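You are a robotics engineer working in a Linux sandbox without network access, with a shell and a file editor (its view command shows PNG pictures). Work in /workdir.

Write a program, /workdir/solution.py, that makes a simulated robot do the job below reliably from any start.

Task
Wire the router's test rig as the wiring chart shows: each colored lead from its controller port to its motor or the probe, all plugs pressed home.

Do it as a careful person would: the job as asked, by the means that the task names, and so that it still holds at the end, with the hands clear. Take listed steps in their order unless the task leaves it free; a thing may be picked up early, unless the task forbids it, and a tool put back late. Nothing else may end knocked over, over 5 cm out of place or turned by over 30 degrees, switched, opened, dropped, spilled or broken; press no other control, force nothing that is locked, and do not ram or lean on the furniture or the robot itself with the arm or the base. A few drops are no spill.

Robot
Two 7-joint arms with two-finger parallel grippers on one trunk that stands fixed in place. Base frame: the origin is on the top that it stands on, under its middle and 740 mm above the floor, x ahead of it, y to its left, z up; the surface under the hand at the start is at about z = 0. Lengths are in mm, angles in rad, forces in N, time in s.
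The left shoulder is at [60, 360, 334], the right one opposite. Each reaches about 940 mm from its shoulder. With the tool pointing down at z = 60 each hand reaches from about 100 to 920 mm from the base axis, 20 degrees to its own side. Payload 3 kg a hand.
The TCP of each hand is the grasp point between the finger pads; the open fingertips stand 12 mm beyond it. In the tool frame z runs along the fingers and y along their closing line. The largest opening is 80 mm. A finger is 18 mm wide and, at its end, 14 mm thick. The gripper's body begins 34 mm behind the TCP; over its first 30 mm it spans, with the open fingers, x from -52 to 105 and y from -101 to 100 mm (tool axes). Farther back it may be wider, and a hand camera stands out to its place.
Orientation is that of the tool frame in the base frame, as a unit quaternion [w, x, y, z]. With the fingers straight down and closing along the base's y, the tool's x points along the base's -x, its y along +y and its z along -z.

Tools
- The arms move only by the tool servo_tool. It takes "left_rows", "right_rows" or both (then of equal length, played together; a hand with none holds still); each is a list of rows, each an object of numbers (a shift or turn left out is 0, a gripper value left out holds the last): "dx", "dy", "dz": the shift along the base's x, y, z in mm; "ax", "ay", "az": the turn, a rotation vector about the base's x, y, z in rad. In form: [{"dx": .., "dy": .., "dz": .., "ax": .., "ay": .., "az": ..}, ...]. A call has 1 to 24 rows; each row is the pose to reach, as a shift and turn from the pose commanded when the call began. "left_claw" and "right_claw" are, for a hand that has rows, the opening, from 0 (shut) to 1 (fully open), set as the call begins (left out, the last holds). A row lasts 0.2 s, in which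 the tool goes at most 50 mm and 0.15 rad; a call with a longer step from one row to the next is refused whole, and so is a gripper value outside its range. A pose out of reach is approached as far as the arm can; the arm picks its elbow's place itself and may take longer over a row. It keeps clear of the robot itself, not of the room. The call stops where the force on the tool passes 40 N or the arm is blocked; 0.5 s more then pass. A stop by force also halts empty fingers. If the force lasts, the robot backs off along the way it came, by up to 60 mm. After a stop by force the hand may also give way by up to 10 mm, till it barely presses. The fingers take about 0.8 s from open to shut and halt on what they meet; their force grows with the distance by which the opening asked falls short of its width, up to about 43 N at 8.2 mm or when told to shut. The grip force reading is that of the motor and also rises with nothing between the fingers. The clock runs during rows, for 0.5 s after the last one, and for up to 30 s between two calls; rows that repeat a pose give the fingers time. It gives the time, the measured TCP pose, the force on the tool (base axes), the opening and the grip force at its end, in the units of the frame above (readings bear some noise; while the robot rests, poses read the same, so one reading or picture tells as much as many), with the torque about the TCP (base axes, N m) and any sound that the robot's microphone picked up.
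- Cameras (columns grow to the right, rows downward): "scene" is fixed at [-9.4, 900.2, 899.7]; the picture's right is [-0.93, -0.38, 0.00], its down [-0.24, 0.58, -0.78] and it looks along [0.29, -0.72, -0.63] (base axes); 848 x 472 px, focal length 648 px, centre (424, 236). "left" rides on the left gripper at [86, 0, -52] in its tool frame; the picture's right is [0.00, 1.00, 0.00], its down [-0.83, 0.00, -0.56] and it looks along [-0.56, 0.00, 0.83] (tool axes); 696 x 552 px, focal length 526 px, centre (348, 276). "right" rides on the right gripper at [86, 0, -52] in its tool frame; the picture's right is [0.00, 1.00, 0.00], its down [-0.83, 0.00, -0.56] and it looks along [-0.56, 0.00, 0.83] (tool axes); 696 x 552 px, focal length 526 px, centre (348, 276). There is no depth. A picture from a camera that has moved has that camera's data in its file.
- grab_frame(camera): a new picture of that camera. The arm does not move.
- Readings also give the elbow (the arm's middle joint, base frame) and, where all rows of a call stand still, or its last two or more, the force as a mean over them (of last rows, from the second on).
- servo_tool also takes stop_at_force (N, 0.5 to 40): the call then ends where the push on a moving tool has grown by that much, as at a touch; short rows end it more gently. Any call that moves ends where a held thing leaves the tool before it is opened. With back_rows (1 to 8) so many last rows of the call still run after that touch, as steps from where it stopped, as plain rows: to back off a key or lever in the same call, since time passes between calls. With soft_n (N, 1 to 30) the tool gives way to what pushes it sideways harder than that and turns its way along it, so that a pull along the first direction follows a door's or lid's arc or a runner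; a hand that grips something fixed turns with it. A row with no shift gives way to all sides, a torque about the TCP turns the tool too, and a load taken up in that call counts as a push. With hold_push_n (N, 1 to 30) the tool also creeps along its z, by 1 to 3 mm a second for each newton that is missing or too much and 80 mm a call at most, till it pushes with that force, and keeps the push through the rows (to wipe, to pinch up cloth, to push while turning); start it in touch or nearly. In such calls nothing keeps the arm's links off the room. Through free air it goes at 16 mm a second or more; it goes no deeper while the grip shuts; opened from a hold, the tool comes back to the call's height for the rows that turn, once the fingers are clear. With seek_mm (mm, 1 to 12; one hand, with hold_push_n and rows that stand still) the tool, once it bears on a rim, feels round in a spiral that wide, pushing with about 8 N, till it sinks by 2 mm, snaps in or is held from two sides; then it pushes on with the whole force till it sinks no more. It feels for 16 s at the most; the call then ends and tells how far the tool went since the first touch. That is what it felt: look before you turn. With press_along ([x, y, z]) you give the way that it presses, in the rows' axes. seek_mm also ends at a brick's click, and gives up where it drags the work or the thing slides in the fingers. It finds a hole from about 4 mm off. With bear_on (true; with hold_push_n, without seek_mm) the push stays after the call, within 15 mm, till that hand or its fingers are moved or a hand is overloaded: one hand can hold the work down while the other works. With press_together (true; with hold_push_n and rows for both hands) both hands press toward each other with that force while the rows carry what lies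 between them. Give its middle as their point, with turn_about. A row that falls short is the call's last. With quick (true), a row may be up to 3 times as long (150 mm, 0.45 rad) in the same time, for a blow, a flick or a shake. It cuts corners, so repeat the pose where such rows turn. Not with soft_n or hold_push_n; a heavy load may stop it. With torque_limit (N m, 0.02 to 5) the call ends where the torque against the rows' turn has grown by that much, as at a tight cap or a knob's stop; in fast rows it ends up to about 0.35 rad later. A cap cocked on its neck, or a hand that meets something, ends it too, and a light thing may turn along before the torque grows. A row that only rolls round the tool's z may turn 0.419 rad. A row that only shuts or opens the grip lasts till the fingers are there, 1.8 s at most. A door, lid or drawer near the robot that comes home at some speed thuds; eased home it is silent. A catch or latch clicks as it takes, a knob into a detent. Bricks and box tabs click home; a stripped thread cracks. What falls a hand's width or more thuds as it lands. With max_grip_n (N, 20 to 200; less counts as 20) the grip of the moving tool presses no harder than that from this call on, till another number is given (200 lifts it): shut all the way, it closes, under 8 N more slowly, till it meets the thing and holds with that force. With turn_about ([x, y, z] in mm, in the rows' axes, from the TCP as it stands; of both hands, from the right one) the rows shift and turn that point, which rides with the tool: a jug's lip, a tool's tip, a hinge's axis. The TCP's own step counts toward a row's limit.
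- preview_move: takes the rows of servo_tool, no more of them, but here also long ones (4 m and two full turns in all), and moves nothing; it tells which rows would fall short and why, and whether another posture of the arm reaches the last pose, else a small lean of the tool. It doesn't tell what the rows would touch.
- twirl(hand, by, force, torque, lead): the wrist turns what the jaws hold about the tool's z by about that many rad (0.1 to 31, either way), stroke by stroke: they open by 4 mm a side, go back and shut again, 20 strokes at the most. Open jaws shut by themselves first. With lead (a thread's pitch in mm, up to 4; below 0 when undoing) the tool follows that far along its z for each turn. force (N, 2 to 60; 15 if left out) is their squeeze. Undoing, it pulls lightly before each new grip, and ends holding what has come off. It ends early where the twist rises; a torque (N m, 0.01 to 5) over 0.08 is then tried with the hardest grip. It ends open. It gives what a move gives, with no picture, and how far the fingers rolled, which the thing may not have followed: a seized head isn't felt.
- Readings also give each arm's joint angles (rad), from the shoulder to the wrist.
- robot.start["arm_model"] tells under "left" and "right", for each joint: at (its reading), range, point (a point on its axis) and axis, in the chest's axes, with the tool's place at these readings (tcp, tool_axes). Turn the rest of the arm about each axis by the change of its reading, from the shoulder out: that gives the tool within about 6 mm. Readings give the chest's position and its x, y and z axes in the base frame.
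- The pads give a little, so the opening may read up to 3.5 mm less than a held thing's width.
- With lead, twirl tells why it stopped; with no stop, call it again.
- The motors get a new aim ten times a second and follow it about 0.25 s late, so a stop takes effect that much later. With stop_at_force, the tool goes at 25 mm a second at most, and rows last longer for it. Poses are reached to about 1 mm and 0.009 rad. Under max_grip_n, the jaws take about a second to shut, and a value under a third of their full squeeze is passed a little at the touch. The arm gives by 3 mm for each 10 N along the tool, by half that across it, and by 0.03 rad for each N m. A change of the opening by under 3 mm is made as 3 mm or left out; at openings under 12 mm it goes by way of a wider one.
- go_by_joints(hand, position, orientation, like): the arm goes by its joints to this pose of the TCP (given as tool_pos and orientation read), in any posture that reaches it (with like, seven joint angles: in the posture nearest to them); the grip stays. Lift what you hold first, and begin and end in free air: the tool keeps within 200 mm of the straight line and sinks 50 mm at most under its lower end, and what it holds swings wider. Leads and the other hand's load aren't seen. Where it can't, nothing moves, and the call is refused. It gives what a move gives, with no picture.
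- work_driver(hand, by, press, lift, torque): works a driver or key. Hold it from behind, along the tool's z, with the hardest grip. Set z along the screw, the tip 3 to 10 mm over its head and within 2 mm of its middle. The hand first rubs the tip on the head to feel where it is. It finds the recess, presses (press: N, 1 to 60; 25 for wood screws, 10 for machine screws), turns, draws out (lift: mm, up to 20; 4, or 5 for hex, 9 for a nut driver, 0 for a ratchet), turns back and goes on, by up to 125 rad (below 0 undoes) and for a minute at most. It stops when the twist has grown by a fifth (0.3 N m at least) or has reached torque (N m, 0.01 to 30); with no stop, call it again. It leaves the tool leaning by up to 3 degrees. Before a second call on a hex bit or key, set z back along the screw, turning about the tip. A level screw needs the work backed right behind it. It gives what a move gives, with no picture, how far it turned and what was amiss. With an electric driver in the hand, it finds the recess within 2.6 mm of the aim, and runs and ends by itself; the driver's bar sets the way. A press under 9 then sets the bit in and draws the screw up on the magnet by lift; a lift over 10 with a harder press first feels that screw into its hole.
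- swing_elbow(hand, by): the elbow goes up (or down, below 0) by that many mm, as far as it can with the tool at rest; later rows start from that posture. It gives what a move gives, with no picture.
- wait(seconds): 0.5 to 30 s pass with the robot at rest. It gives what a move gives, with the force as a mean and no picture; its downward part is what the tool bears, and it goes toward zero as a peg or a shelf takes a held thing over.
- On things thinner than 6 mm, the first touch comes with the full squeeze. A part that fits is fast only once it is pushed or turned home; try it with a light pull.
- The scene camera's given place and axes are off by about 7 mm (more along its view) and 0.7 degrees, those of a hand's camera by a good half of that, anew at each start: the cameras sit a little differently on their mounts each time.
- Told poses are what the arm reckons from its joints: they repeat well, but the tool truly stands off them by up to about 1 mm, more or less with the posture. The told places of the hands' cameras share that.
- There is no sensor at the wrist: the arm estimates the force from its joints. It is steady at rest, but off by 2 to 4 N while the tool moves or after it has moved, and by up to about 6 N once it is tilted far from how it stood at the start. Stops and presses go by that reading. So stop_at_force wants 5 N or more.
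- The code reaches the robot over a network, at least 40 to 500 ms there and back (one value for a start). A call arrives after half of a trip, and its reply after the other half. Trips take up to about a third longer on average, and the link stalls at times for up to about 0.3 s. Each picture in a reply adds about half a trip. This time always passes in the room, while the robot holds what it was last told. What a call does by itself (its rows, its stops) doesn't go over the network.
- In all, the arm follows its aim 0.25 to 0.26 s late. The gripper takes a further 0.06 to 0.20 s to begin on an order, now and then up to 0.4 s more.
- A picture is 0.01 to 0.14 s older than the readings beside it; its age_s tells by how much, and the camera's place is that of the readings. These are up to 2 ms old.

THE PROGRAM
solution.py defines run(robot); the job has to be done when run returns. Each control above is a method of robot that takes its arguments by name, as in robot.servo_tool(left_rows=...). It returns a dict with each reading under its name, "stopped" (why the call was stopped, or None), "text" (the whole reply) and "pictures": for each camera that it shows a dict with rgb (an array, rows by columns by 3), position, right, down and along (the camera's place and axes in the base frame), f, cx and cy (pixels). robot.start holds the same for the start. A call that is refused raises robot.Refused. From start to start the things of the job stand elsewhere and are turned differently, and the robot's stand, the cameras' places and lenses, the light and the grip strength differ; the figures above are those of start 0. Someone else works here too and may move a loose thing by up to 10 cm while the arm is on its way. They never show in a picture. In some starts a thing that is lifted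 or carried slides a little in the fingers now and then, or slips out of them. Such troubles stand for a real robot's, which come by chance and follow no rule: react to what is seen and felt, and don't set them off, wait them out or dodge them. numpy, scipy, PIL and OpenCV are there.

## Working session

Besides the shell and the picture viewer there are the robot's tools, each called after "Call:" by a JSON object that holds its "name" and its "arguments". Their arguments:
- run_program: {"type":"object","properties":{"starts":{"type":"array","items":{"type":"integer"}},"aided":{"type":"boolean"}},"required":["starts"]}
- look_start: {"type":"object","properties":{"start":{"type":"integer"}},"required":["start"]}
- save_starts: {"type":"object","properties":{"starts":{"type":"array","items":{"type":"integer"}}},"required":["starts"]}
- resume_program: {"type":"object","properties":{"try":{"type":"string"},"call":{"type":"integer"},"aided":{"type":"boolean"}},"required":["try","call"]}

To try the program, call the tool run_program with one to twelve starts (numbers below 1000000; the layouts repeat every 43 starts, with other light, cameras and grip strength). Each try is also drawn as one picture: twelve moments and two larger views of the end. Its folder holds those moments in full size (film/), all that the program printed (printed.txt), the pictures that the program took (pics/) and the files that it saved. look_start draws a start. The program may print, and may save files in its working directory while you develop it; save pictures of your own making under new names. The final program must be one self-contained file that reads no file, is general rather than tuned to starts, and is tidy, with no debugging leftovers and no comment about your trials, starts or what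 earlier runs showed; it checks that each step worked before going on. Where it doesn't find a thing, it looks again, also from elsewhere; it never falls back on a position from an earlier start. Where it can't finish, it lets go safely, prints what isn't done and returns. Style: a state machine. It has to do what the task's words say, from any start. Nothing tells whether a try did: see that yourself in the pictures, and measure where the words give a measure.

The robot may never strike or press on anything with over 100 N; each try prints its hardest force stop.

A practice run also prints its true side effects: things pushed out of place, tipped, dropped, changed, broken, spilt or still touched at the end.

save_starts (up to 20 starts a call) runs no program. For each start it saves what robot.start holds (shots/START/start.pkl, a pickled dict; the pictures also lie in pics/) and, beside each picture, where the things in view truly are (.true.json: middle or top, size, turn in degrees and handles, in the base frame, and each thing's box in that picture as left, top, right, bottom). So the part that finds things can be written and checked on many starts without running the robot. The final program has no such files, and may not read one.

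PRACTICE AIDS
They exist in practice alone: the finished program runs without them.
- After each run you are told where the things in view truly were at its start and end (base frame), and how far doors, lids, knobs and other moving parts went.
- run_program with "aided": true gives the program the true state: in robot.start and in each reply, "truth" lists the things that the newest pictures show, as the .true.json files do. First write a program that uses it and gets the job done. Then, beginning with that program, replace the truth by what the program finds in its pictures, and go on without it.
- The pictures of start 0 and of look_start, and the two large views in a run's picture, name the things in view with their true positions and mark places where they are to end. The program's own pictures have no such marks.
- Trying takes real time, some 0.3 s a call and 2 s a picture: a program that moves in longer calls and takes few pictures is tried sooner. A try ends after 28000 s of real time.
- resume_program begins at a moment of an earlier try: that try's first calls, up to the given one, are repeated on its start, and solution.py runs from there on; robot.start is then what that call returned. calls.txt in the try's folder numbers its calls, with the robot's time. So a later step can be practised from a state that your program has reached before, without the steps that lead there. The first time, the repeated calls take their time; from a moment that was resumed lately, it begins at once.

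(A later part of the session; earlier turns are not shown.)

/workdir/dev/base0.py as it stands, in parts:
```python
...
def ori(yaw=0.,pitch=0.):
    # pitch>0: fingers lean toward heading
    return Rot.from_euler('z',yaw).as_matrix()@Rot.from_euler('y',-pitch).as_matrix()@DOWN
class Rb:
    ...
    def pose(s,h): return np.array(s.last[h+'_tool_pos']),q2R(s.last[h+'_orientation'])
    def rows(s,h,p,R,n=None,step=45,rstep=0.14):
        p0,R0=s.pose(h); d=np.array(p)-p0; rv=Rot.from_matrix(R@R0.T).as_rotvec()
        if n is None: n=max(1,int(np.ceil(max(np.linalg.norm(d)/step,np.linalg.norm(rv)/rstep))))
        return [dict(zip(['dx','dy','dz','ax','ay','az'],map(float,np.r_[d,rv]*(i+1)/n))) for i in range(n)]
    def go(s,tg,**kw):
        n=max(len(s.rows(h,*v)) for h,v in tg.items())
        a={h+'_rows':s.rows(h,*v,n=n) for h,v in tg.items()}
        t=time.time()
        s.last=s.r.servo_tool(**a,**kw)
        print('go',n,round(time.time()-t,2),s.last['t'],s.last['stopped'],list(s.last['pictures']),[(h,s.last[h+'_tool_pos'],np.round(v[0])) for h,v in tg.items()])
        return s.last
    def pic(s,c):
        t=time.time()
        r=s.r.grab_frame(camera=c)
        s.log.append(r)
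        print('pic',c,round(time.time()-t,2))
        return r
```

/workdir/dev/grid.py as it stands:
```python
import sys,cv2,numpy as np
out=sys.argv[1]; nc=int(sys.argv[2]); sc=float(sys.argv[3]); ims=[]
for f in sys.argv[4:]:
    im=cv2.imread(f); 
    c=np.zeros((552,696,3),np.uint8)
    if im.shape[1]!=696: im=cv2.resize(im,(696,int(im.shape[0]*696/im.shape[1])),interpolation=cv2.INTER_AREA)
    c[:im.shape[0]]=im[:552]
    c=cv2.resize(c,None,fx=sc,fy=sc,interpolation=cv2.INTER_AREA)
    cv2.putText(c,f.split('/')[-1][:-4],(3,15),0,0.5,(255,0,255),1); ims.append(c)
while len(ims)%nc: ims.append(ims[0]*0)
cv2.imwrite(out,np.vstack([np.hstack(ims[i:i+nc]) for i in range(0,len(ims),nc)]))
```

View /workdir/dev/g.png

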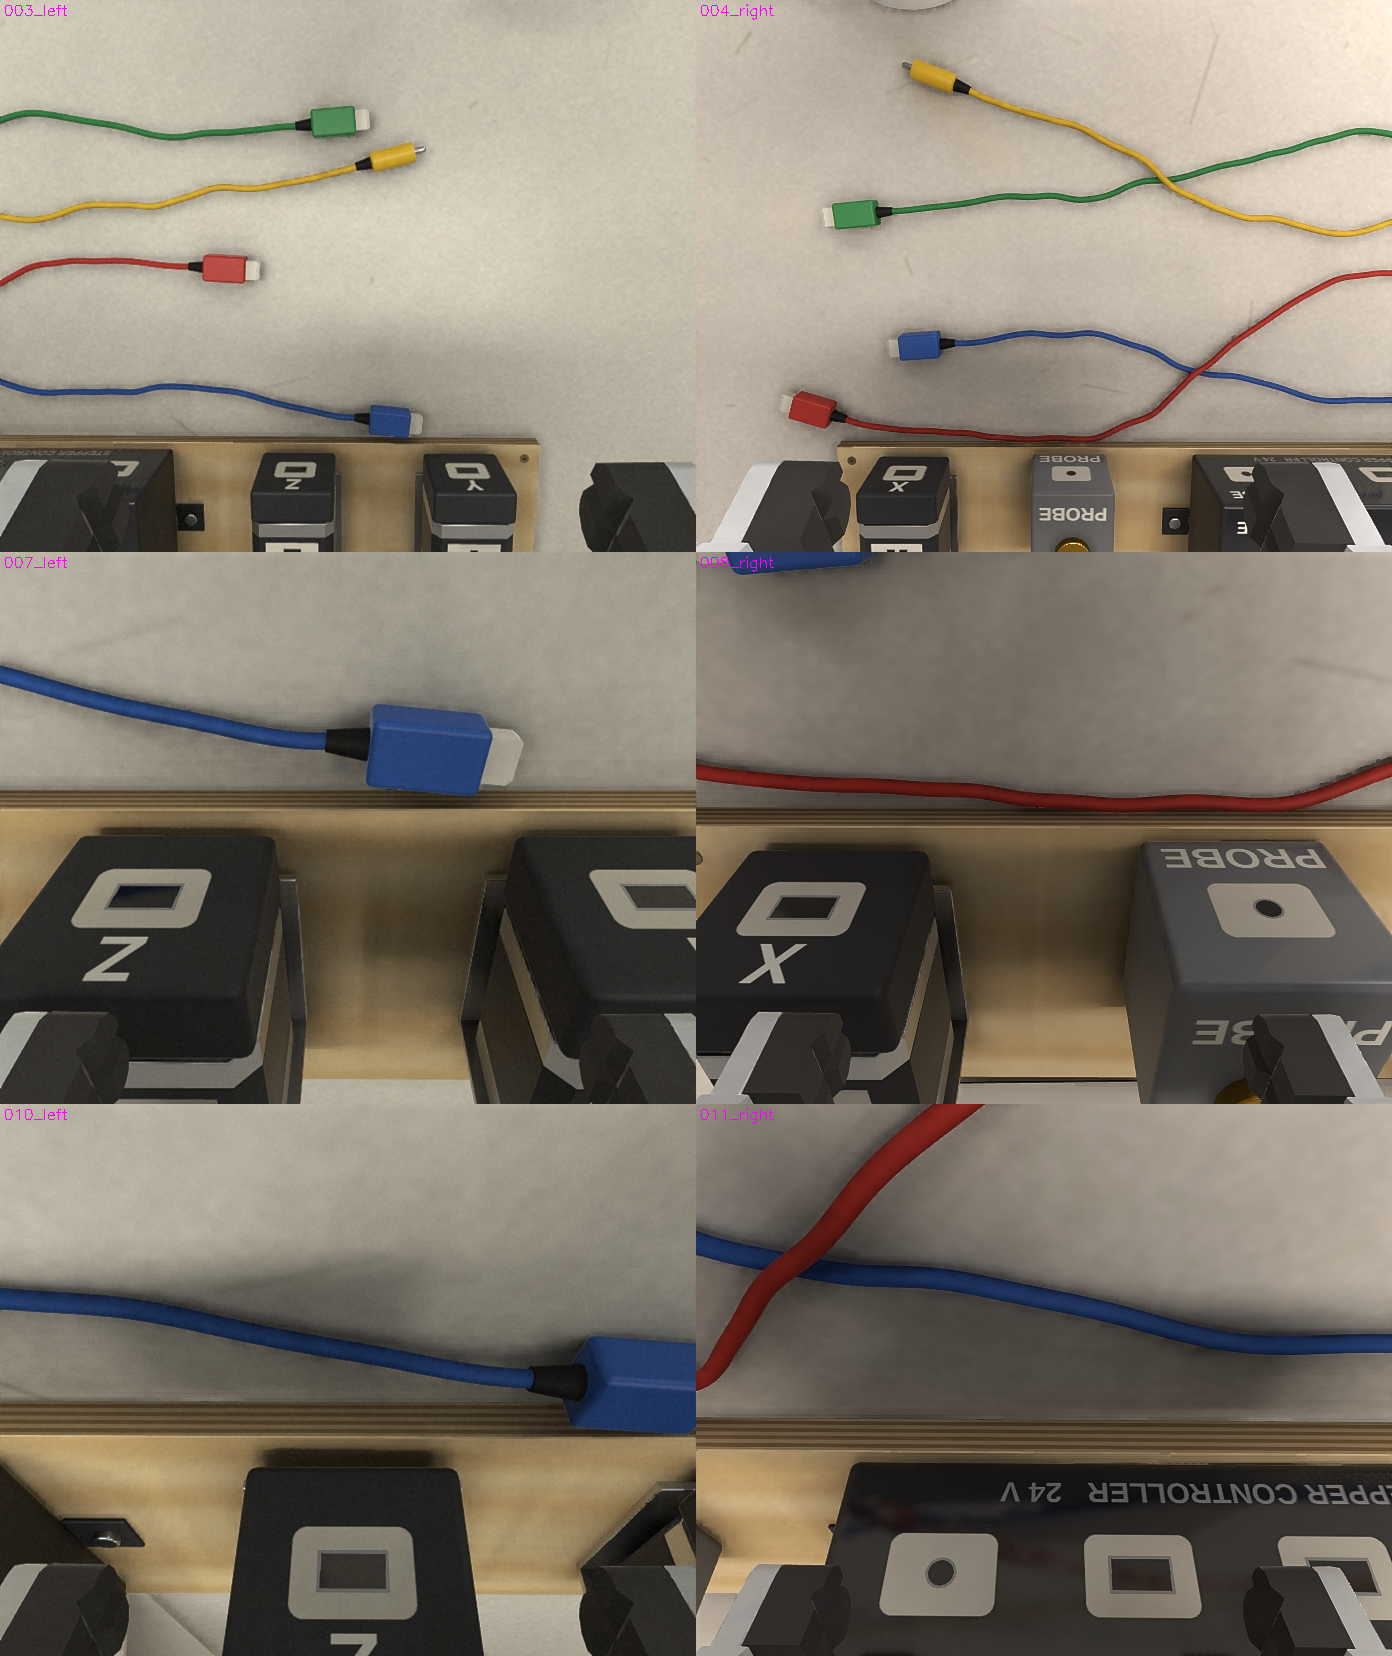

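```bash
cd /workdir && cat > dev/cam.py <<'E'
import numpy as np, json, cv2
def load(f):
    j=json.load(open(f[:-4]+'.json')); j['rgb']=cv2.imread(f)[:,:,::-1].copy()
    for k in ('position','right','down','along'): j[k]=np.array(j[k],float)
    return j
def ray(c,u,v):
    d=c['along']+c['right']*(u-c['cx'])/c['f']+c['down']*(v-c['cy'])/c['f']; return d/np.linalg.norm(d)
def tri(obs):
    A=np.zeros((3,3));b=np.zeros(3)
    for c,u,v in obs:
        d=ray(c,u,v);M=np.eye(3)-np.outer(d,d);A+=M;b+=M@c['position']
    return np.linalg.solve(A,b)
def proj(c,P):
    d=np.asarray(P,float)-c['position'];z=d@c['along']
    return np.stack([c['cx']+c['f']*(d@c['right'])/z,c['cy']+c['f']*(d@c['down'])/z],-1)
def hit(c,u,v,ax,val):
    d=ray(c,u,v);return c['position']+d*(val-c['position'][ax])/d[ax]
def rect(c,o,a,b,na,nb,s):
    g=np.array(o,float)+np.arange(na)[None,:,None]/s*np.array(a)+np.arange(nb)[:,None,None]/s*np.array(b)
    uv=proj(c,g).astype(np.float32)
    return cv2.remap(c['rgb'],uv[...,0]-.5,uv[...,1]-.5,cv2.INTER_CUBIC)
E
cd dev && python3 - <<'E'
from cam import *
P='../runs/005_start0/pics/'
a=load(P+'003_left.png');b=load(P+'007_left.png');c=load(P+'010_left.png');r1=load(P+'004_right.png');r2=load(P+'008_right.png');r3=load(P+'011_right.png');r4=load(P+'015_right.png')
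print('Z',tri([(a,293,470),(b,143,897-552),(c,353,1572-1104)]))
print('X',tri([(r1,903-696,473),(r2,804-696,908-552)]))
print('P',tri([(r1,1071-696,473),(r2,1268-696,908-552)]))
print('CP',tri([(r1,1242-696,473),(r3,940-696,1572-1104)]))
X=488
for u,v in [(290,1572),(417,1572),(353,1527),(353,1619),(319,1572),(387,1572),(353,1553),(353,1591),(250,1470),(458,1470),(353,1402),(353,1436)]:
    print(u,v,hit(c,u,v-1104,0,X).round(1))
cv2.imwrite('g.png',np.vstack([rect(r4,[X,20,80],[0,-1,0],[0,0,-1],1300,400,5),rect(b,[X,340,80],[0,-1,0],[0,0,-1],1300,400,5),rect(r2,[X,-180,80],[0,-1,0],[0,0,-1],1300,400,5)])[:,:,::-1])
E
```

```text
Z [474.11224078 179.41754205  50.57465762]
X [ 480.07818064 -364.36436666   46.41021579]
P [ 480.23862411 -238.95915682   46.37387392]
CP [ 480.8747289  -108.91035605   46.54470442]
290 1572 [488.  164.   45.6]
417 1572 [488.  198.8  45.5]
353 1527 [488.  181.3  32.7]
353 1619 [488.  181.2  57.6]
319 1572 [488.  172.   45.5]
387 1572 [488.  190.6  45.5]
353 1553 [488.  181.3  40.3]
353 1591 [488.  181.2  50.6]
250 1470 [488.  149.5  14.3]
458 1470 [488.  214.1  14.1]
353 1402 [488.  181.6 -11.8]
353 1436 [488.  181.5   1.8]
```

View /workdir/dev/g.png

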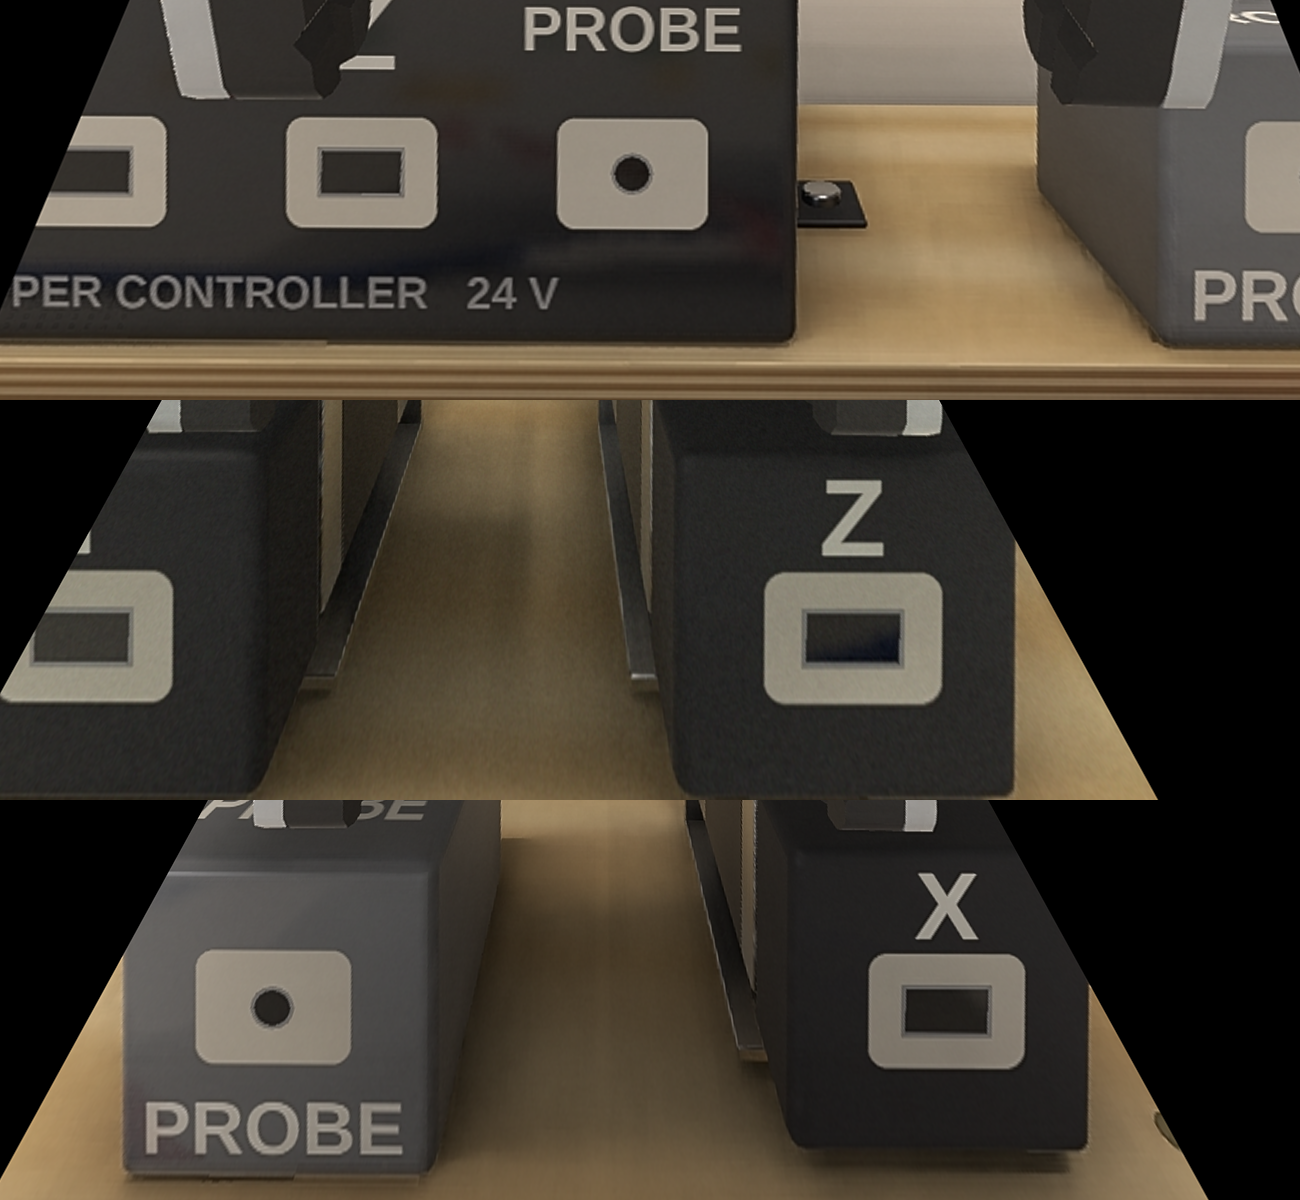

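```bash
cd /workdir && cat >> dev/base0.py <<'E'
    def mv(s,tg,**kw):
        # split long moves
        n=max(len(s.rows(h,*v)) for h,v in tg.items())
        if n>24:
            mid={}
            for h,(p,R) in tg.items():
                p0,R0=s.pose(h); mid[h]=((p0+np.array(p))/2,Rot.from_rotvec(Rot.from_matrix(R@R0.T).as_rotvec()/2).as_matrix()@R0)
            s.mv(mid,**kw)
        return s.go(tg,**kw)
E
cat dev/base0.py - > solution.py <<'E'
def run(robot):
    b=Rb(robot)
    H=np.pi/2
    b.mv({'left':([400,220,330],ori(0,0)),'right':([400,-260,330],ori(0,0))})
    b.mv({'left':([380,150,250],ori(-H,0.7)),'right':([380,-150,200],ori(0,0))},right_claw=0.3)
    b.pic('left')
    b.mv({'left':([380,20,200],ori(-H,0.8))})
    b.pic('left')
    b.mv({'left':([380,150,250],ori(-H,0.7))})
    b.mv({'right':([380,-150,200],ori(-H,0))})
    b.mv({'left':([380,20,200],ori(-H,0.8))})
    b.pic('left')
    b.mv({'left':([380,150,250],ori(-H,0.7))})
    b.pic('left')
    b.mv({'left':([400,220,330],ori(0,0)),'right':([400,-260,330],ori(0,0))})
    # calibration views of the sockets
    for (x,y,z,yaw,p) in [(350,0,180,0,0.2),(400,0,120,0,0.2),(400,100,120,0.5,0.1),(400,-100,120,-0.5,0.1),(450,0,150,0,-0.2),(380,0,70,0,0.4),(400,150,150,-0.7,0.0),(400,-50,150,0.7,0.0)]:
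        b.mv({'left':([x,230+y,z],ori(yaw,p)),'right':([x,-230+y,z],ori(yaw,p))})
        b.pic('left'); b.pic('right')
    b.mv({'left':([400,300,330],ori(0,0)),'right':([400,-300,330],ori(0,0))})
    for (x,y,z,yaw,p) in [(350,0,180,0,0.2),(400,0,120,0,0.2),(400,100,120,-0.6,0.1),(400,-100,120,0.6,0.1),(480,0,200,0,-0.3)]:
        b.mv({'right':([x,y-20,z],ori(yaw,p))})
        b.pic('right')
    pickle.dump(b.log,open('log.pkl','wb'))
E
```

```text
(no output)
```

Call:
{"name": "run_program", "arguments": {"starts": [0]}}

```text
start 0: the program ran to its end; ended at 57 s after 47 calls; force stops 0; side effects: none; picture: runs/006_start0/film.png
truly, at the start (base frame, mm): green lead middle [246.0, -100.0, 3.0]; green plug middle [225.0, 205.0, 8.0], turned 5.0 degrees; yellow lead middle [260.0, -52.0, 4.0]; yellow plug middle [249.0, 248.0, 7.0], turned 14.0 degrees; red lead middle [407.0, -161.0, 4.0]; red plug middle [332.0, 123.0, 8.0], turned -3.0 degrees; red plug middle [441.0, -448.0, 8.0], turned 163.0 degrees; blue lead middle [415.0, -55.0, 3.0]; blue plug middle [454.0, 250.0, 8.0], turned -6.0 degrees; blue plug middle [387.0, -359.0, 8.0], turned -176.0 degrees; wiring chart middle [718.0, -137.0, 133.0], turned -88.0 degrees; calculator middle [680.0, 530.0, 10.0], turned -102.0 degrees
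truly, at the end (base frame, mm): green lead middle [246.0, -100.0, 3.0]; green plug middle [225.0, 205.0, 8.0], turned 5.0 degrees; green plug middle [282.0, -405.0, 8.0], turned -174.0 degrees; yellow lead middle [260.0, -52.0, 4.0]; yellow plug middle [249.0, 248.0, 7.0], turned 14.0 degrees; red lead middle [407.0, -161.0, 4.0]; blue lead middle [415.0, -55.0, 3.0]; blue plug middle [454.0, 250.0, 8.0], turned -6.0 degrees; wiring chart middle [718.0, -137.0, 133.0], turned -88.0 degrees; calculator middle [680.0, 530.0, 10.0], turned -102.0 degrees
1.39
go 4 2.18 10.0 None [] [('left', [380.3, 150.2, 250.6], array([380, 150, 250]))]
go 12 4.73 13.9 None [] [('right', [379.3, -150.6, 199.4], array([ 380, -150,  200]))]
go 4 2.58 15.5 None [] [('left', [379.8, 19.8, 199.9], array([380,  20, 200]))]
pic left 1.45
go 4 2.33 18.2 None [] [('left', [380.4, 149.4, 249.8], array([380, 150, 250]))]
pic left 1.35
go 13 3.8 22.0 None [] [('left', [400.0, 220.4, 330.6], array([400, 220, 330])), ('right', [400.1, -260.1, 330.6], array([ 400, -260,  330]))]
go 4 4.37 25.2 None [] [('left', [350.3, 230.6, 179.7], array([350, 230, 180])), ('right', [350.1, -229.6, 179.2], array([ 350, -230,  180]))]
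pic left 1.37
pic right 1.24
go 2 1.22 27.3 None [] [('left', [399.7, 229.2, 120.6], array([400, 230, 120])), ('right', [400.1, -230.0, 121.0], array([ 400, -230,  120]))]
pic left 1.53
pic right 1.25
go 4 2.05 29.8 None [] [('left', [399.4, 330.4, 119.2], array([400, 330, 120])), ('right', [400.3, -130.2, 119.2], array([ 400, -130,  120]))]
pic left 1.36
pic right 1.34
go 8 3.24 33.5 None [] [('left', [400.1, 129.6, 120.9], array([400, 130, 120])), ('right', [399.5, -329.9, 119.5], array([ 400, -330,  120]))]
pic left 1.79
pic right 1.59
go 5 2.39 36.3 None [] [('left', [450.7, 230.5, 149.5], array([450, 230, 150])), ('right', [450.6, -229.8, 150.7], array([ 450, -230,  150]))]
pic left 1.3
pic right 1.5
go 5 2.26 39.3 None [] [('left', [379.7, 229.8, 70.0], array([380, 230,  70])), ('right', [379.2, -229.8, 70.0], array([ 380, -230,   70]))]
pic left 1.82
pic right 1.29
go 6 1.59 41.9 None [] [('left', [386.6, 280.2, 96.7], array([400, 380, 150])), ('right', [389.3, -155.5, 109.4], array([400, -80, 150]))]
pic left 1.28
pic right 1.28
go 8 1.44 43.8 None [] [('left', [387.0, 279.2, 97.1], array([400, 180, 150])), ('right', [391.2, -171.2, 114.6], array([ 400, -280,  150]))]
pic left 1.25
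pic right 1.51
go 6 1.69 45.8 None [] [('left', [386.7, 279.7, 96.9], array([400, 300, 330])), ('right', [392.5, -192.6, 151.0], array([ 400, -300,  330]))]
go 5 2.2 47.5 None [] [('right', [349.8, -19.6, 180.5], array([350, -20, 180]))]
pic right 1.31
go 2 1.57 49.1 None [] [('right', [400.0, -20.2, 119.3], array([400, -20, 120]))]
pic right 1.19
go 5 2.07 51.3 None [] [('right', [400.2, 79.3, 119.5], array([400,  80, 120]))]
pic right 1.8
go 9 1.91 54.3 None [] [('right', [399.7, -120.0, 120.3], array([ 400, -120,  120]))]
pic right 1.31
go 6 2.77 56.8 None [] [('right', [480.2, -19.3, 199.9], array([480, -20, 200]))]
pic right 1.56
```

```bash
cd /workdir && ls runs/006_start0/pics | grep png | tr '\n' ' '; ls runs/006_start0/film; python3 dev/grid.py dev/g.png 2 1 $(ls runs/006_start0/pics/*.png | grep -v 000_ | head -4)
```

```text
000_left.png 000_right.png 000_scene.png 004_left.png 006_left.png 011_left.png 013_left.png 017_left.png 018_right.png 021_left.png 022_right.png 024_left.png 025_right.png 028_left.png 029_right.png 031_left.png 032_right.png 035_left.png 036_right.png 038_left.png 039_right.png 041_left.png 042_right.png 046_right.png 048_right.png 051_right.png 053_right.png 056_right.png 00_0s.png
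01_6s.png
02_14s.png
03_22s.png
04_27s.png
05_33s.png
06_33s.png
07_39s.png
08_45s.png
09_51s.png
10_57s.png
11_57s.png
```

View /workdir/dev/g.png

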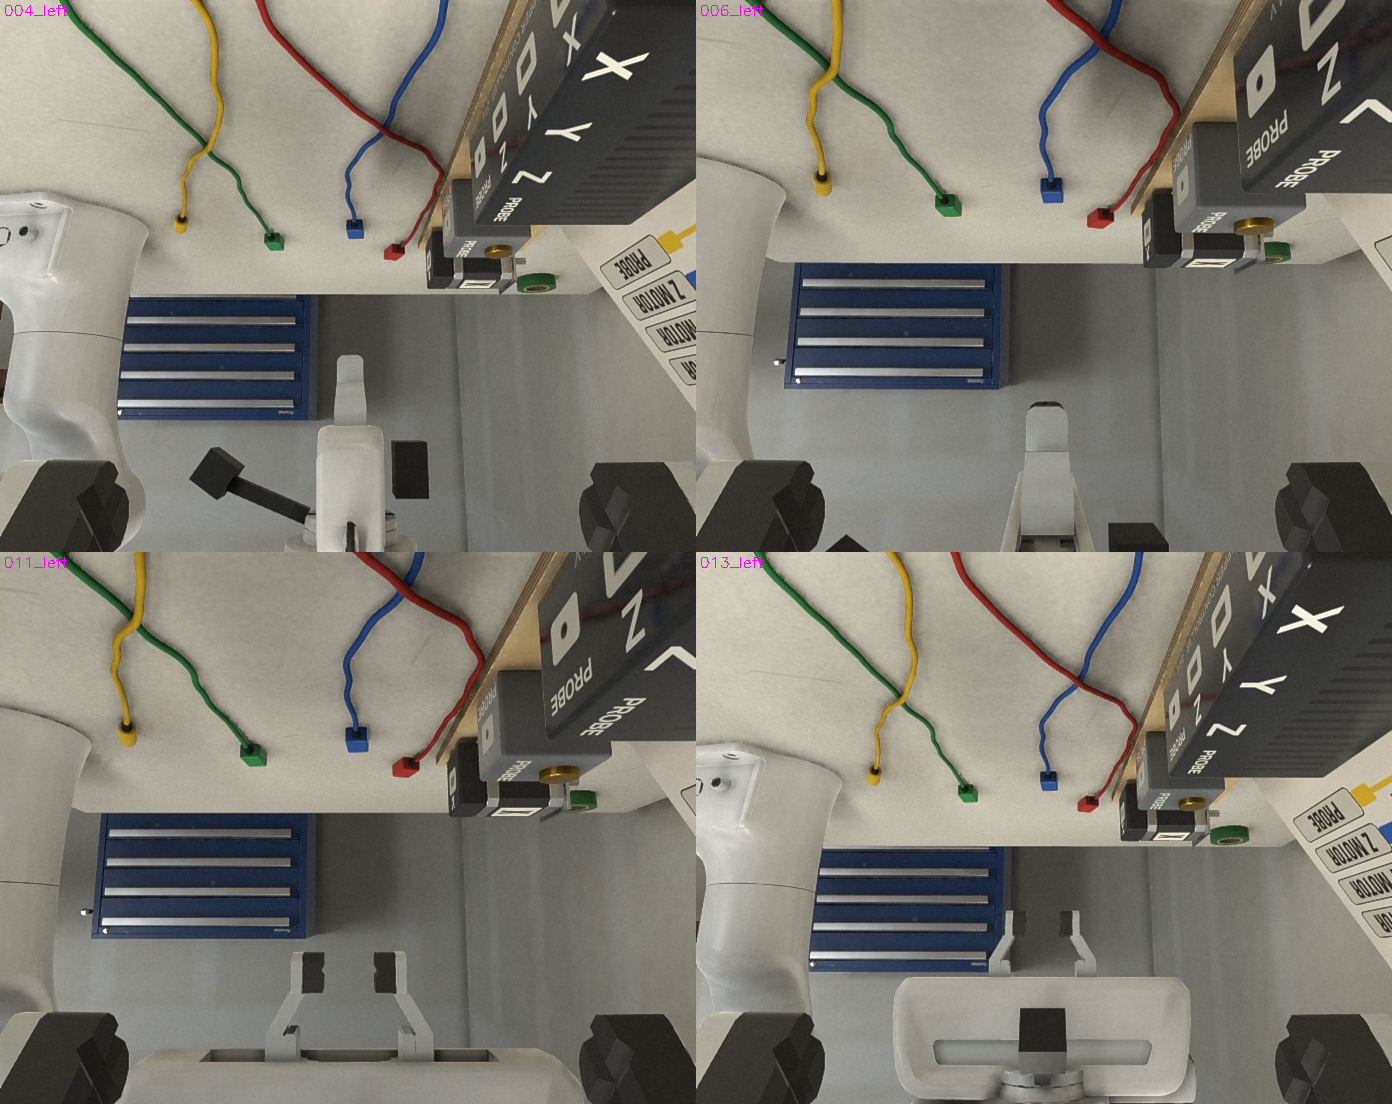

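View /workdir/runs/006_start0/film.png

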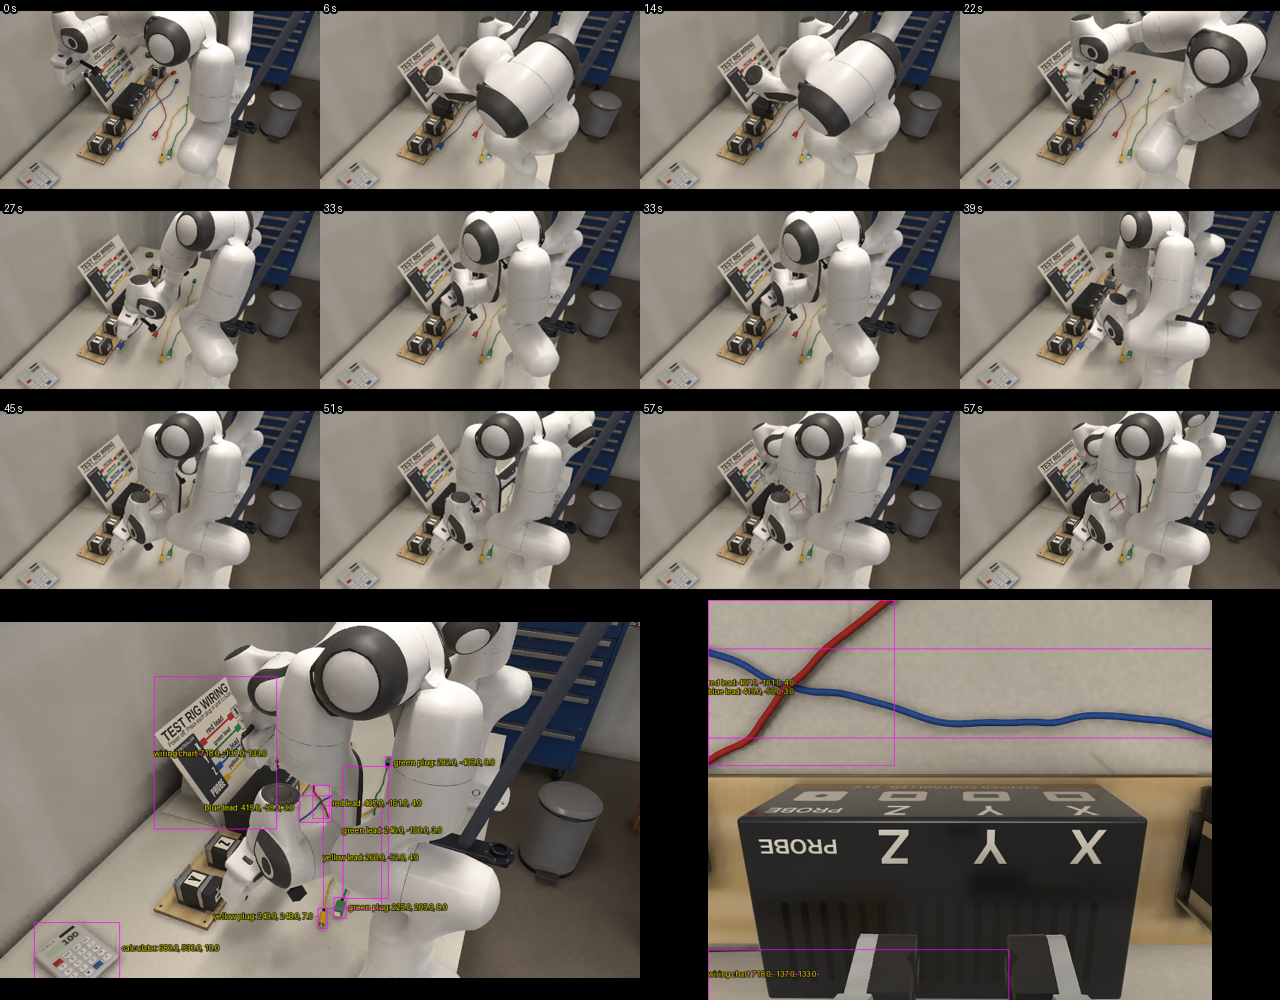

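```bash
cd /workdir && sed -n 28,38p runs/006_start0/calls.txt; cat dev/base0.py - > solution.py <<'E'
def run(robot):
    b=Rb(robot)
    print(robot.start['left_joint angles'])
    b.mv({'left':([400,380,150],ori(-0.7,0)),'right':([400,-80,150],ori(-0.7,0))})
    print(b.last['text'])
    r=robot.preview_move(left_rows=b.rows('left',[400,300,330],ori(0,0)))
    print(r)
    b.mv({'left':([400,300,330],ori(0,0))})
    print(b.last['text'][:500])
    b.mv({'left':([450,280,130],ori(0,0))})
    print(b.last['text'][:500])
E
```

```text
28 39.3 s servo_tool
29 39.6 s grab_frame
30 40.0 s grab_frame
31 41.9 s servo_tool
32 42.2 s grab_frame
33 42.6 s grab_frame
34 43.8 s servo_tool
35 44.1 s grab_frame
36 44.5 s grab_frame
37 45.8 s servo_tool
38 47.5 s servo_tool
```

Call:
{"name": "resume_program", "arguments": {"try": "006_start0", "call": 28}}

```text
start 0: the program ran to its end; ended at 43 s after 4 calls; force stops 0; side effects: none; picture: runs/007_start0/film.png
truly, at the start (base frame, mm): green lead middle [246.0, -100.0, 3.0]; green plug middle [225.0, 205.0, 8.0], turned 5.0 degrees; yellow lead middle [260.0, -52.0, 4.0]; yellow plug middle [249.0, 248.0, 7.0], turned 14.0 degrees; red lead middle [407.0, -161.0, 4.0]; red plug middle [332.0, 123.0, 8.0], turned -3.0 degrees; red plug middle [441.0, -448.0, 8.0], turned 163.0 degrees; blue lead middle [415.0, -55.0, 3.0]; blue plug middle [454.0, 250.0, 8.0], turned -6.0 degrees; blue plug middle [387.0, -359.0, 8.0], turned -176.0 degrees; wiring chart middle [718.0, -137.0, 133.0], turned -88.0 degrees; calculator middle [680.0, 530.0, 10.0], turned -102.0 degrees
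truly, at the end (base frame, mm): green lead middle [246.0, -100.0, 3.0]; green plug middle [225.0, 205.0, 8.0], turned 5.0 degrees; green plug middle [282.0, -405.0, 8.0], turned -174.0 degrees; yellow lead middle [260.0, -52.0, 4.0]; yellow plug middle [249.0, 248.0, 7.0], turned 14.0 degrees; red lead middle [407.0, -161.0, 4.0]; blue lead middle [415.0, -55.0, 3.0]; wiring chart middle [718.0, -137.0, 133.0], turned -88.0 degrees; calculator middle [680.0, 530.0, 10.0], turned -102.0 degrees
117, 0.984, -0.002]
left_contact_force: [0.1, 0.4, 0.3]
left_wrist_torque: [0.21, -0.01, -0.07]
left_grip_width: 80.1
left_grip_force: 0.0
left_joint angles: [-1.553, -0.106, 1.674, 3.035, -0.527, -0.209, 0.433]
left_elbow: [140.9, 315.7, 647.0]
left hand out of reach, approached as far as the arm can: row 3 (row 3: the arm would meet the robot's body; short by 29.0 mm and 0.14 rad)
right_tool_pos: [389.6, -155.0, 110.0]
right_orientation: [0.102, 0.172, 0.98, 0.002]
right_contact_force: [-0.4, -0.6, -0.8]
right_wrist_torque: [0.12, 0.06, 0.31]
right_grip_width: 24.2
right_grip_force: 0.0
right_joint angles: [-1.005, -0.267, 1.789, 2.822, 0.595, 0.169, 0.572]
right_elbow: [73.9, -232.0, 634.0]
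left joints allow a turn about the tool's z of: [0.0, -1.571]
right joints allow a turn about the tool's z of: [1.92, -5.061]
chest position: [-0.1, -0.0, 333.9]
chest axes: [[1.0, 0.0001, 0.0], [-0.0001, 1.0, 0.0], [0.0, 0.0, 1.0]]
{'stopped': None, 'text': "left hand would fall short: row 1, 2, 3, 4, 5, 6 (row 1: the arm would meet the robot's body; short by 39.0 mm and 0.052 rad; another posture of the arm reaches the last pose)", 'left hand would fall short': "row 1, 2, 3, 4, 5, 6 (row 1: the arm would meet the robot's body; short by 39.0 mm and 0.052 rad; another posture of the arm reaches the last pose)", 'pictures': {}}
go 6 0.78 42.1 None [] [('left', [386.3, 279.8, 96.1], array([400, 300, 330]))]
t: 42.1
left_tool_pos: [386.3, 279.8, 96.1]
left_orientation: [0.137, 0.116, 0.984, -0.002]
left_contact_force: [0.2, 0.4, 0.3]
left_wrist_torque: [0.2, 0.02, -0.07]
left_grip_width: 80.1
left_grip_force: 0.1
left_joint angles: [-1.555, -0.108, 1.679, 3.035, -0.524, -0.208, 0.433]
left_elbow: [140.9, 315.7, 647.0]
left hand out of reach, approached as far as the arm can: row 1 (row 1: the arm would meet the robot's body; short by 39.0 mm and 0.052 rad)
right_tool_pos: [389.7, -155.0, 110.0]
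righ
go 3 1.25 43.1 None [] [('left', [387.9, 280.0, 97.4], array([450, 280, 130]))]
t: 43.1
left_tool_pos: [387.9, 280.0, 97.4]
left_orientation: [0.131, 0.116, 0.984, 0.0]
left_contact_force: [0.5, 0.4, 0.1]
left_wrist_torque: [0.02, -0.03, 0.16]
left_grip_width: 80.1
left_grip_force: 0.0
left_joint angles: [-1.491, -0.093, 1.606, 3.025, -0.541, -0.175, 0.44]
left_elbow: [139.8, 321.1, 647.9]
left hand out of reach, approached as far as the arm can: row 1 (row 1: the arm would meet the robot's body; short by 23.0 mm and 0.105 rad)
right_tool_pos: [389.7, -155.0, 110.0]
right_o
```

```bash
cd /workdir; cat $(ls -d runs/* | tail -1)/printed.txt | cut -c1-900 | grep -v -e right_ -e chest
```

```text
[-1.834, -0.328, 2.367, 3.028, -0.012, -0.459, 0.613]
go 6 1.49 40.9 None [] [('left', [385.9, 280.2, 96.1], array([400, 380, 150])), ('right', [389.6, -155.0, 110.0], array([400, -80, 150]))]
t: 40.9
left_tool_pos: [385.9, 280.2, 96.1]
left_orientation: [0.136, 0.117, 0.984, -0.002]
left_contact_force: [0.1, 0.4, 0.3]
left_wrist_torque: [0.21, -0.01, -0.07]
left_grip_width: 80.1
left_grip_force: 0.0
left_joint angles: [-1.553, -0.106, 1.674, 3.035, -0.527, -0.209, 0.433]
left_elbow: [140.9, 315.7, 647.0]
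left hand out of reach, approached as far as the arm can: row 3 (row 3: the arm would meet the robot's body; short by 29.0 mm and 0.14 rad)
left joints allow a turn about the tool's z of: [0.0, -1.571]
right joints allow a turn about the tool's z of: [1.92, -5.061]
{'stopped': None, 'text': "left hand would fall short: row 1, 2, 3, 4, 5, 6 (row 1: the arm would meet the robot's body; short by 39.0 mm and 0.052 rad; another posture of the arm reaches the last pose)", 'left hand would fall short': "row 1, 2, 3, 4, 5, 6 (row 1: the arm would meet the robot's body; short by 39.0 mm and 0.052 rad; another posture of the arm reaches the last pose)", 'pictures': {}}
go 6 0.78 42.1 None [] [('left', [386.3, 279.8, 96.1], array([400, 300, 330]))]
t: 42.1
left_tool_pos: [386.3, 279.8, 96.1]
left_orientation: [0.137, 0.116, 0.984, -0.002]
left_contact_force: [0.2, 0.4, 0.3]
left_wrist_torque: [0.2, 0.02, -0.07]
left_grip_width: 80.1
left_grip_force: 0.1
left_joint angles: [-1.555, -0.108, 1.679, 3.035, -0.524, -0.208, 0.433]
left_elbow: [140.9, 315.7, 647.0]
left hand out of reach, approached as far as the arm can: row 1 (row 1: the arm would meet the robot's body; short by 39.0 mm and 0.052 rad)
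righ
go 3 1.25 43.1 None [] [('left', [387.9, 280.0, 97.4], array([450, 280, 130]))]
t: 43.1
left_tool_pos: [387.9, 280.0, 97.4]
left_orientation: [0.131, 0.116, 0.984, 0.0]
left_contact_force: [0.5, 0.4, 0.1]
left_wrist_torque: [0.02, -0.03, 0.16]
left_grip_width: 80.1
left_grip_force: 0.0
left_joint angles: [-1.491, -0.093, 1.606, 3.025, -0.541, -0.175, 0.44]
left_elbow: [139.8, 321.1, 647.9]
left hand out of reach, approached as far as the arm can: row 1 (row 1: the arm would meet the robot's body; short by 23.0 mm and 0.105 rad)
```

```bash
cd /workdir/dev && cat > ba0.py <<'E'
from cam import *
import glob, sys
from scipy.optimize import least_squares
from scipy.spatial.transform import Rotation as Rot
from scipy.ndimage import map_coordinates
def blobs(c,X=480):
    g=cv2.GaussianBlur(c['rgb'].astype(np.float32).mean(2),(0,0),0.7)
    out=[]
    for th in range(60,200,12):
        m=(g>th).astype(np.uint8)
        cs,hi=cv2.findContours(m,cv2.RETR_CCOMP,cv2.CHAIN_APPROX_NONE)
        for i,k in enumerate(cs):
            if hi[0][i][3]>=0 or hi[0][i][2]<0 or len(k)<30 or len(k)>900: continue
            uv=k[:,0,:]+.5
            d=c['along']+np.outer((uv[:,0]-c['cx'])/c['f'],c['right'])+np.outer((uv[:,1]-c['cy'])/c['f'],c['down'])
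            if d[:,0].min()<0.05: continue
            P=c['position']+d*((X-c['position'][0])/d[:,:1])
            w,h=np.ptp(P[:,1]),np.ptp(P[:,2]); ce=(P.max(0)+P.min(0))/2
            a=cv2.contourArea(P[:,1:].astype(np.float32))
            if 24<w<40 and 16<h<30 and a>.85*w*h and 25<ce[2]<70 and uv.min()>3 and uv[:,0].max()<693 and uv[:,1].max()<549:
                if all(np.linalg.norm(ce-o[0])>10 for o in out): out.append((ce,w,h))
    return out
def outline(W,H,r,n=10):
    t=np.linspace(-1,1,n);P=[];N=[]
    for s in (-1,1):
        P+=[(a*(W/2-r-1),s*H/2) for a in t];N+=[(0,s)]*n
        P+=[(s*W/2,a*(H/2-r-1)) for a in t];N+=[(s,0)]*n
    return np.array(P),np.array(N,float)
def edges(c,ce,W,H):
    g=c['rgb'].astype(np.float32).mean(2)
    p,n=outline(W,H,3.5)
    P=ce+np.c_[0*p[:,0],p];N=np.c_[0*n[:,0],n];T=np.cross(N,[1,0,0])
    uv=proj(c,P);t=proj(c,P+T)-uv;t/=np.linalg.norm(t,axis=1)[:,None];nn=np.c_[t[:,1],-t[:,0]];nn*=np.sign(((proj(c,P+N)-uv)*nn).sum(1))[:,None]
    s=np.arange(-4,4.01,.25)
    q=uv[:,None]+s[None,:,None]*nn[:,None]
    pr=map_coordinates(g,[q[...,1]-.5,q[...,0]-.5],order=3)
    d=-np.gradient(pr,axis=1);k=d[:,2:-2].argmax(1)+2;i=np.arange(len(k))
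    w=np.clip(d-.4*d[i,k][:,None],0,None)*(abs(s[None]-s[k][:,None])<1.6)
    off=(w*s).sum(1)/w.sum(1)
    return uv+off[:,None]*nn,n,p
if __name__=='__main__':
    obs=[]
    for f in sorted(glob.glob(sys.argv[1]+'/pics/*_left.png')+glob.glob(sys.argv[1]+'/pics/*_right.png')):
        c=load(f)
        for ce,w,h in blobs(c):
            obs.append((int('right' in f),c,ce,edges(c,ce,w+.3,h+.3),f[-13:]))
    ys=[]
    for o in obs:
        if all(abs(o[2][1]-y)>25 for y in ys): ys.append(o[2][1])
    ys.sort();print(np.round(ys),len(obs))
    def res(x,full=False,free=None):
        R=[]
        for h,c,ce,(uv,n,p),f in obs:
            k=x[h*9:h*9+9];B=np.c_[c['right'],c['down'],c['along']]
            pos=c['position']+B@k[:3];B=B@Rot.from_rotvec(k[3:6]/1000).as_matrix();ff=c['f']*(1+k[6]/100)
            i=np.argmin(abs(np.array(ys)-ce[1]));S=x[20+3*i:23+3*i]
            a=(uv-[c['cx'],c['cy']])/ff;a=a*(1+k[7]/100*(a*a).sum(1))[:,None]
            d=np.c_[a,np.ones(len(a))]@B.T
            t=(S[0]-pos[0])/d[:,0];P=pos+d*t[:,None]-S
            e=(P[:,1:]*n).sum(1)-np.where(n[:,0]!=0,x[18],x[19])/2
            sc=ff/t*np.where(n[:,0]!=0,1,abs(d[:,0])/np.linalg.norm(d,axis=1))
            R.append(e*sc-k[8])
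        if full: return R
        return np.concatenate(R+[(x[[6,7,15,16]])*free])
    for free in (100,0.01):
        x0=np.r_[np.zeros(18),31,23,np.array([[480,y,46] for y in ys]).ravel()]
        s=least_squares(res,x0,loss='soft_l1',f_scale=.5,kwargs=dict(free=free))
        np.set_printoptions(precision=2,suppress=True,linewidth=150)
        print(s.x[:9],s.x[9:18],s.x[18:20]);print(s.x[20:].reshape(-1,3),s.cost)
    print([(o[4][:-4],int(o[2][1]),round(float(np.sqrt((r**2).mean())),2)) for o,r in zip(obs,res(s.x,True))])
E
python3 ba0.py ../runs/006_start0
```

```text
[-363. -242. -106.  -55.   -1.   43.  179.  312.] 46
[-0.41  0.15 10.91 -1.58 -3.74 -1.96 -0.    0.    0.15] [-0.6  -4.23 -3.33  4.84 -3.46 -2.79  0.    0.    0.07] [28.91 21.23]
[[ 474.19 -364.73   46.44]
 [ 474.73 -240.23   46.12]
 [ 474.67 -108.06   46.26]
 [ 474.96  -56.02   46.08]
 [ 474.95   -3.99   46.12]
 [ 474.96   48.01   46.03]
 [ 474.97  180.08   45.98]
 [ 474.72  305.2    46.2 ]] 157.8487563765302
[-0.35  0.08 11.38 -1.71 -4.02 -2.06 -0.18  0.17  0.15] [-0.61 -4.25 -3.48  4.78 -3.46 -2.82  0.16  0.37  0.08] [28.91 21.23]
[[ 474.21 -364.75   46.39]
 [ 474.74 -240.24   46.07]
 [ 474.68 -108.06   46.23]
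 [ 474.98  -56.02   46.02]
 [ 474.97   -4.01   46.06]
 [ 474.97   47.99   45.98]
 [ 474.96  180.09   45.91]
 [ 474.71  305.21   46.13]] 156.9532870113847
[('/004_left', -54, 0.36), ('/004_left', -1, 0.27), ('/006_left', -106, 0.67), ('/006_left', -241, 3.24), ('/011_left', -105, 0.34), ('/011_left', -240, 5.63), ('/013_left', -55, 0.47), ('/013_left', -1, 0.25), ('/017_left', 178, 0.17), ('/017_left', 311, 0.17), ('018_right', -363, 0.09), ('018_right', -106, 0.09), ('018_right', -238, 0.38), ('/021_left', 312, 0.35), ('/021_left', 177, 0.32), ('022_right', -239, 0.14), ('/024_left', 303, 0.14), ('025_right', -103, 0.19), ('/028_left', 43, 0.14), ('/028_left', 185, 0.18), ('/028_left', -12, 0.64), ('029_right', -366, 0.13), ('/031_left', 176, 0.12), ('/031_left', 314, 0.18), ('032_right', -238, 0.49), ('/035_left', 177, 0.25), ('036_right', -237, 4.37), ('/038_left', 308, 0.17), ('039_right', -109, 0.18), ('/041_left', 308, 0.12), ('042_right', -108, 0.2), ('046_right', 49, 0.2), ('046_right', -2, 0.12), ('046_right', -54, 0.16), ('046_right', -106, 0.14), ('048_right', 49, 0.27), ('048_right', -2, 0.18), ('048_right', -54, 0.17), ('048_right', -106, 0.14), ('051_right', 45, 0.59), ('053_right', -50, 0.25), ('053_right', -103, 0.1), ('056_right', 48, 0.14), ('056_right', -2, 0.28), ('056_right', -54, 0.45), ('056_right', -105, 0.16)]
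```

```bash
cd /workdir/dev && cat >> cam.py <<'E'
from scipy.spatial.transform import Rotation as Rot
def corr(c,k):
    c=dict(c);B=np.c_[c['right'],c['down'],c['along']];c['position']=c['position']+B@np.array(k[:3]);B=B@Rot.from_rotvec(np.array(k[3:6])/1000).as_matrix()
    c['right'],c['down'],c['along']=B.T;return c
K0={'left':[-0.41,0.15,10.91,-1.58,-3.74,-1.96],'right':[-0.6,-4.23,-3.33,4.84,-3.46,-2.79]}
def L0(f): return corr(load(f),K0['left' if 'left' in f else 'right'])
def ticks(im,o1,o2,s,d1,d2,step=10):
    im=np.ascontiguousarray(im)
    for ax,(o,d) in enumerate(((o1,d1),(o2,d2))):
        n=im.shape[1-ax]
        for v in range(-1000,1000,step):
            p=int(round((v-o)*d*s))
            if 0<=p<n:
                if ax==0: cv2.line(im,(p,0),(p,8),(255,0,255),1);cv2.putText(im,str(v),(p-10,20),0,.35,(255,0,255),1)
                else: cv2.line(im,(0,p),(8,p),(255,0,255),1);cv2.putText(im,str(v),(10,p+4),0,.35,(255,0,255),1)
    return im
E
python3 - <<'E'
from cam import *
P='../runs/006_start0/pics/';Q='../runs/005_start0/pics/'
a=L0(P+'046_right.png');b=L0(Q+'007_left.png');c=L0(Q+'010_left.png');d=L0(Q+'011_right.png');e=L0(P+'011_left.png');f=L0(P+'004_left.png')
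r1=ticks(rect(a,[475,100,100],[0,-1,0],[0,0,-1],1300,400,4),100,100,4,-1,-1)
r2=np.hstack([ticks(rect(c,[475,200,60],[0,-1,0],[0,0,-1],500,350,12),200,60,12,-1,-1,5),ticks(rect(d,[475,-88,60],[0,-1,0],[0,0,-1],400,350,12),-88,60,12,-1,-1,5),ticks(rect(b,[475,230,85],[0,-1,0],[0,0,-1],400,350,4),230,85,4,-1,-1)])
r3=np.hstack([ticks(rect(b,[475,290,12],[0,-1,0],[-1,0,0],650,400,8),290,475,8,-1,-1,5),ticks(rect(b,[475,290,15],[0,-1,0],[-1,0,0],650,400,8),290,475,8,-1,-1,5)])
r4=np.hstack([ticks(rect(e,[420,-150,260],[-1,0,0],[0,0,-1],650,500,6),420,260,6,-1,-1),ticks(rect(f,[500,-150,300],[-1,0,0],[0,0,-1],650,500,3),500,300,3,-1,-1,20)])
cv2.imwrite('g.png',np.vstack([r1,r2,r3,r4])[:,:,::-1])
E
```

```text
(no output)
```

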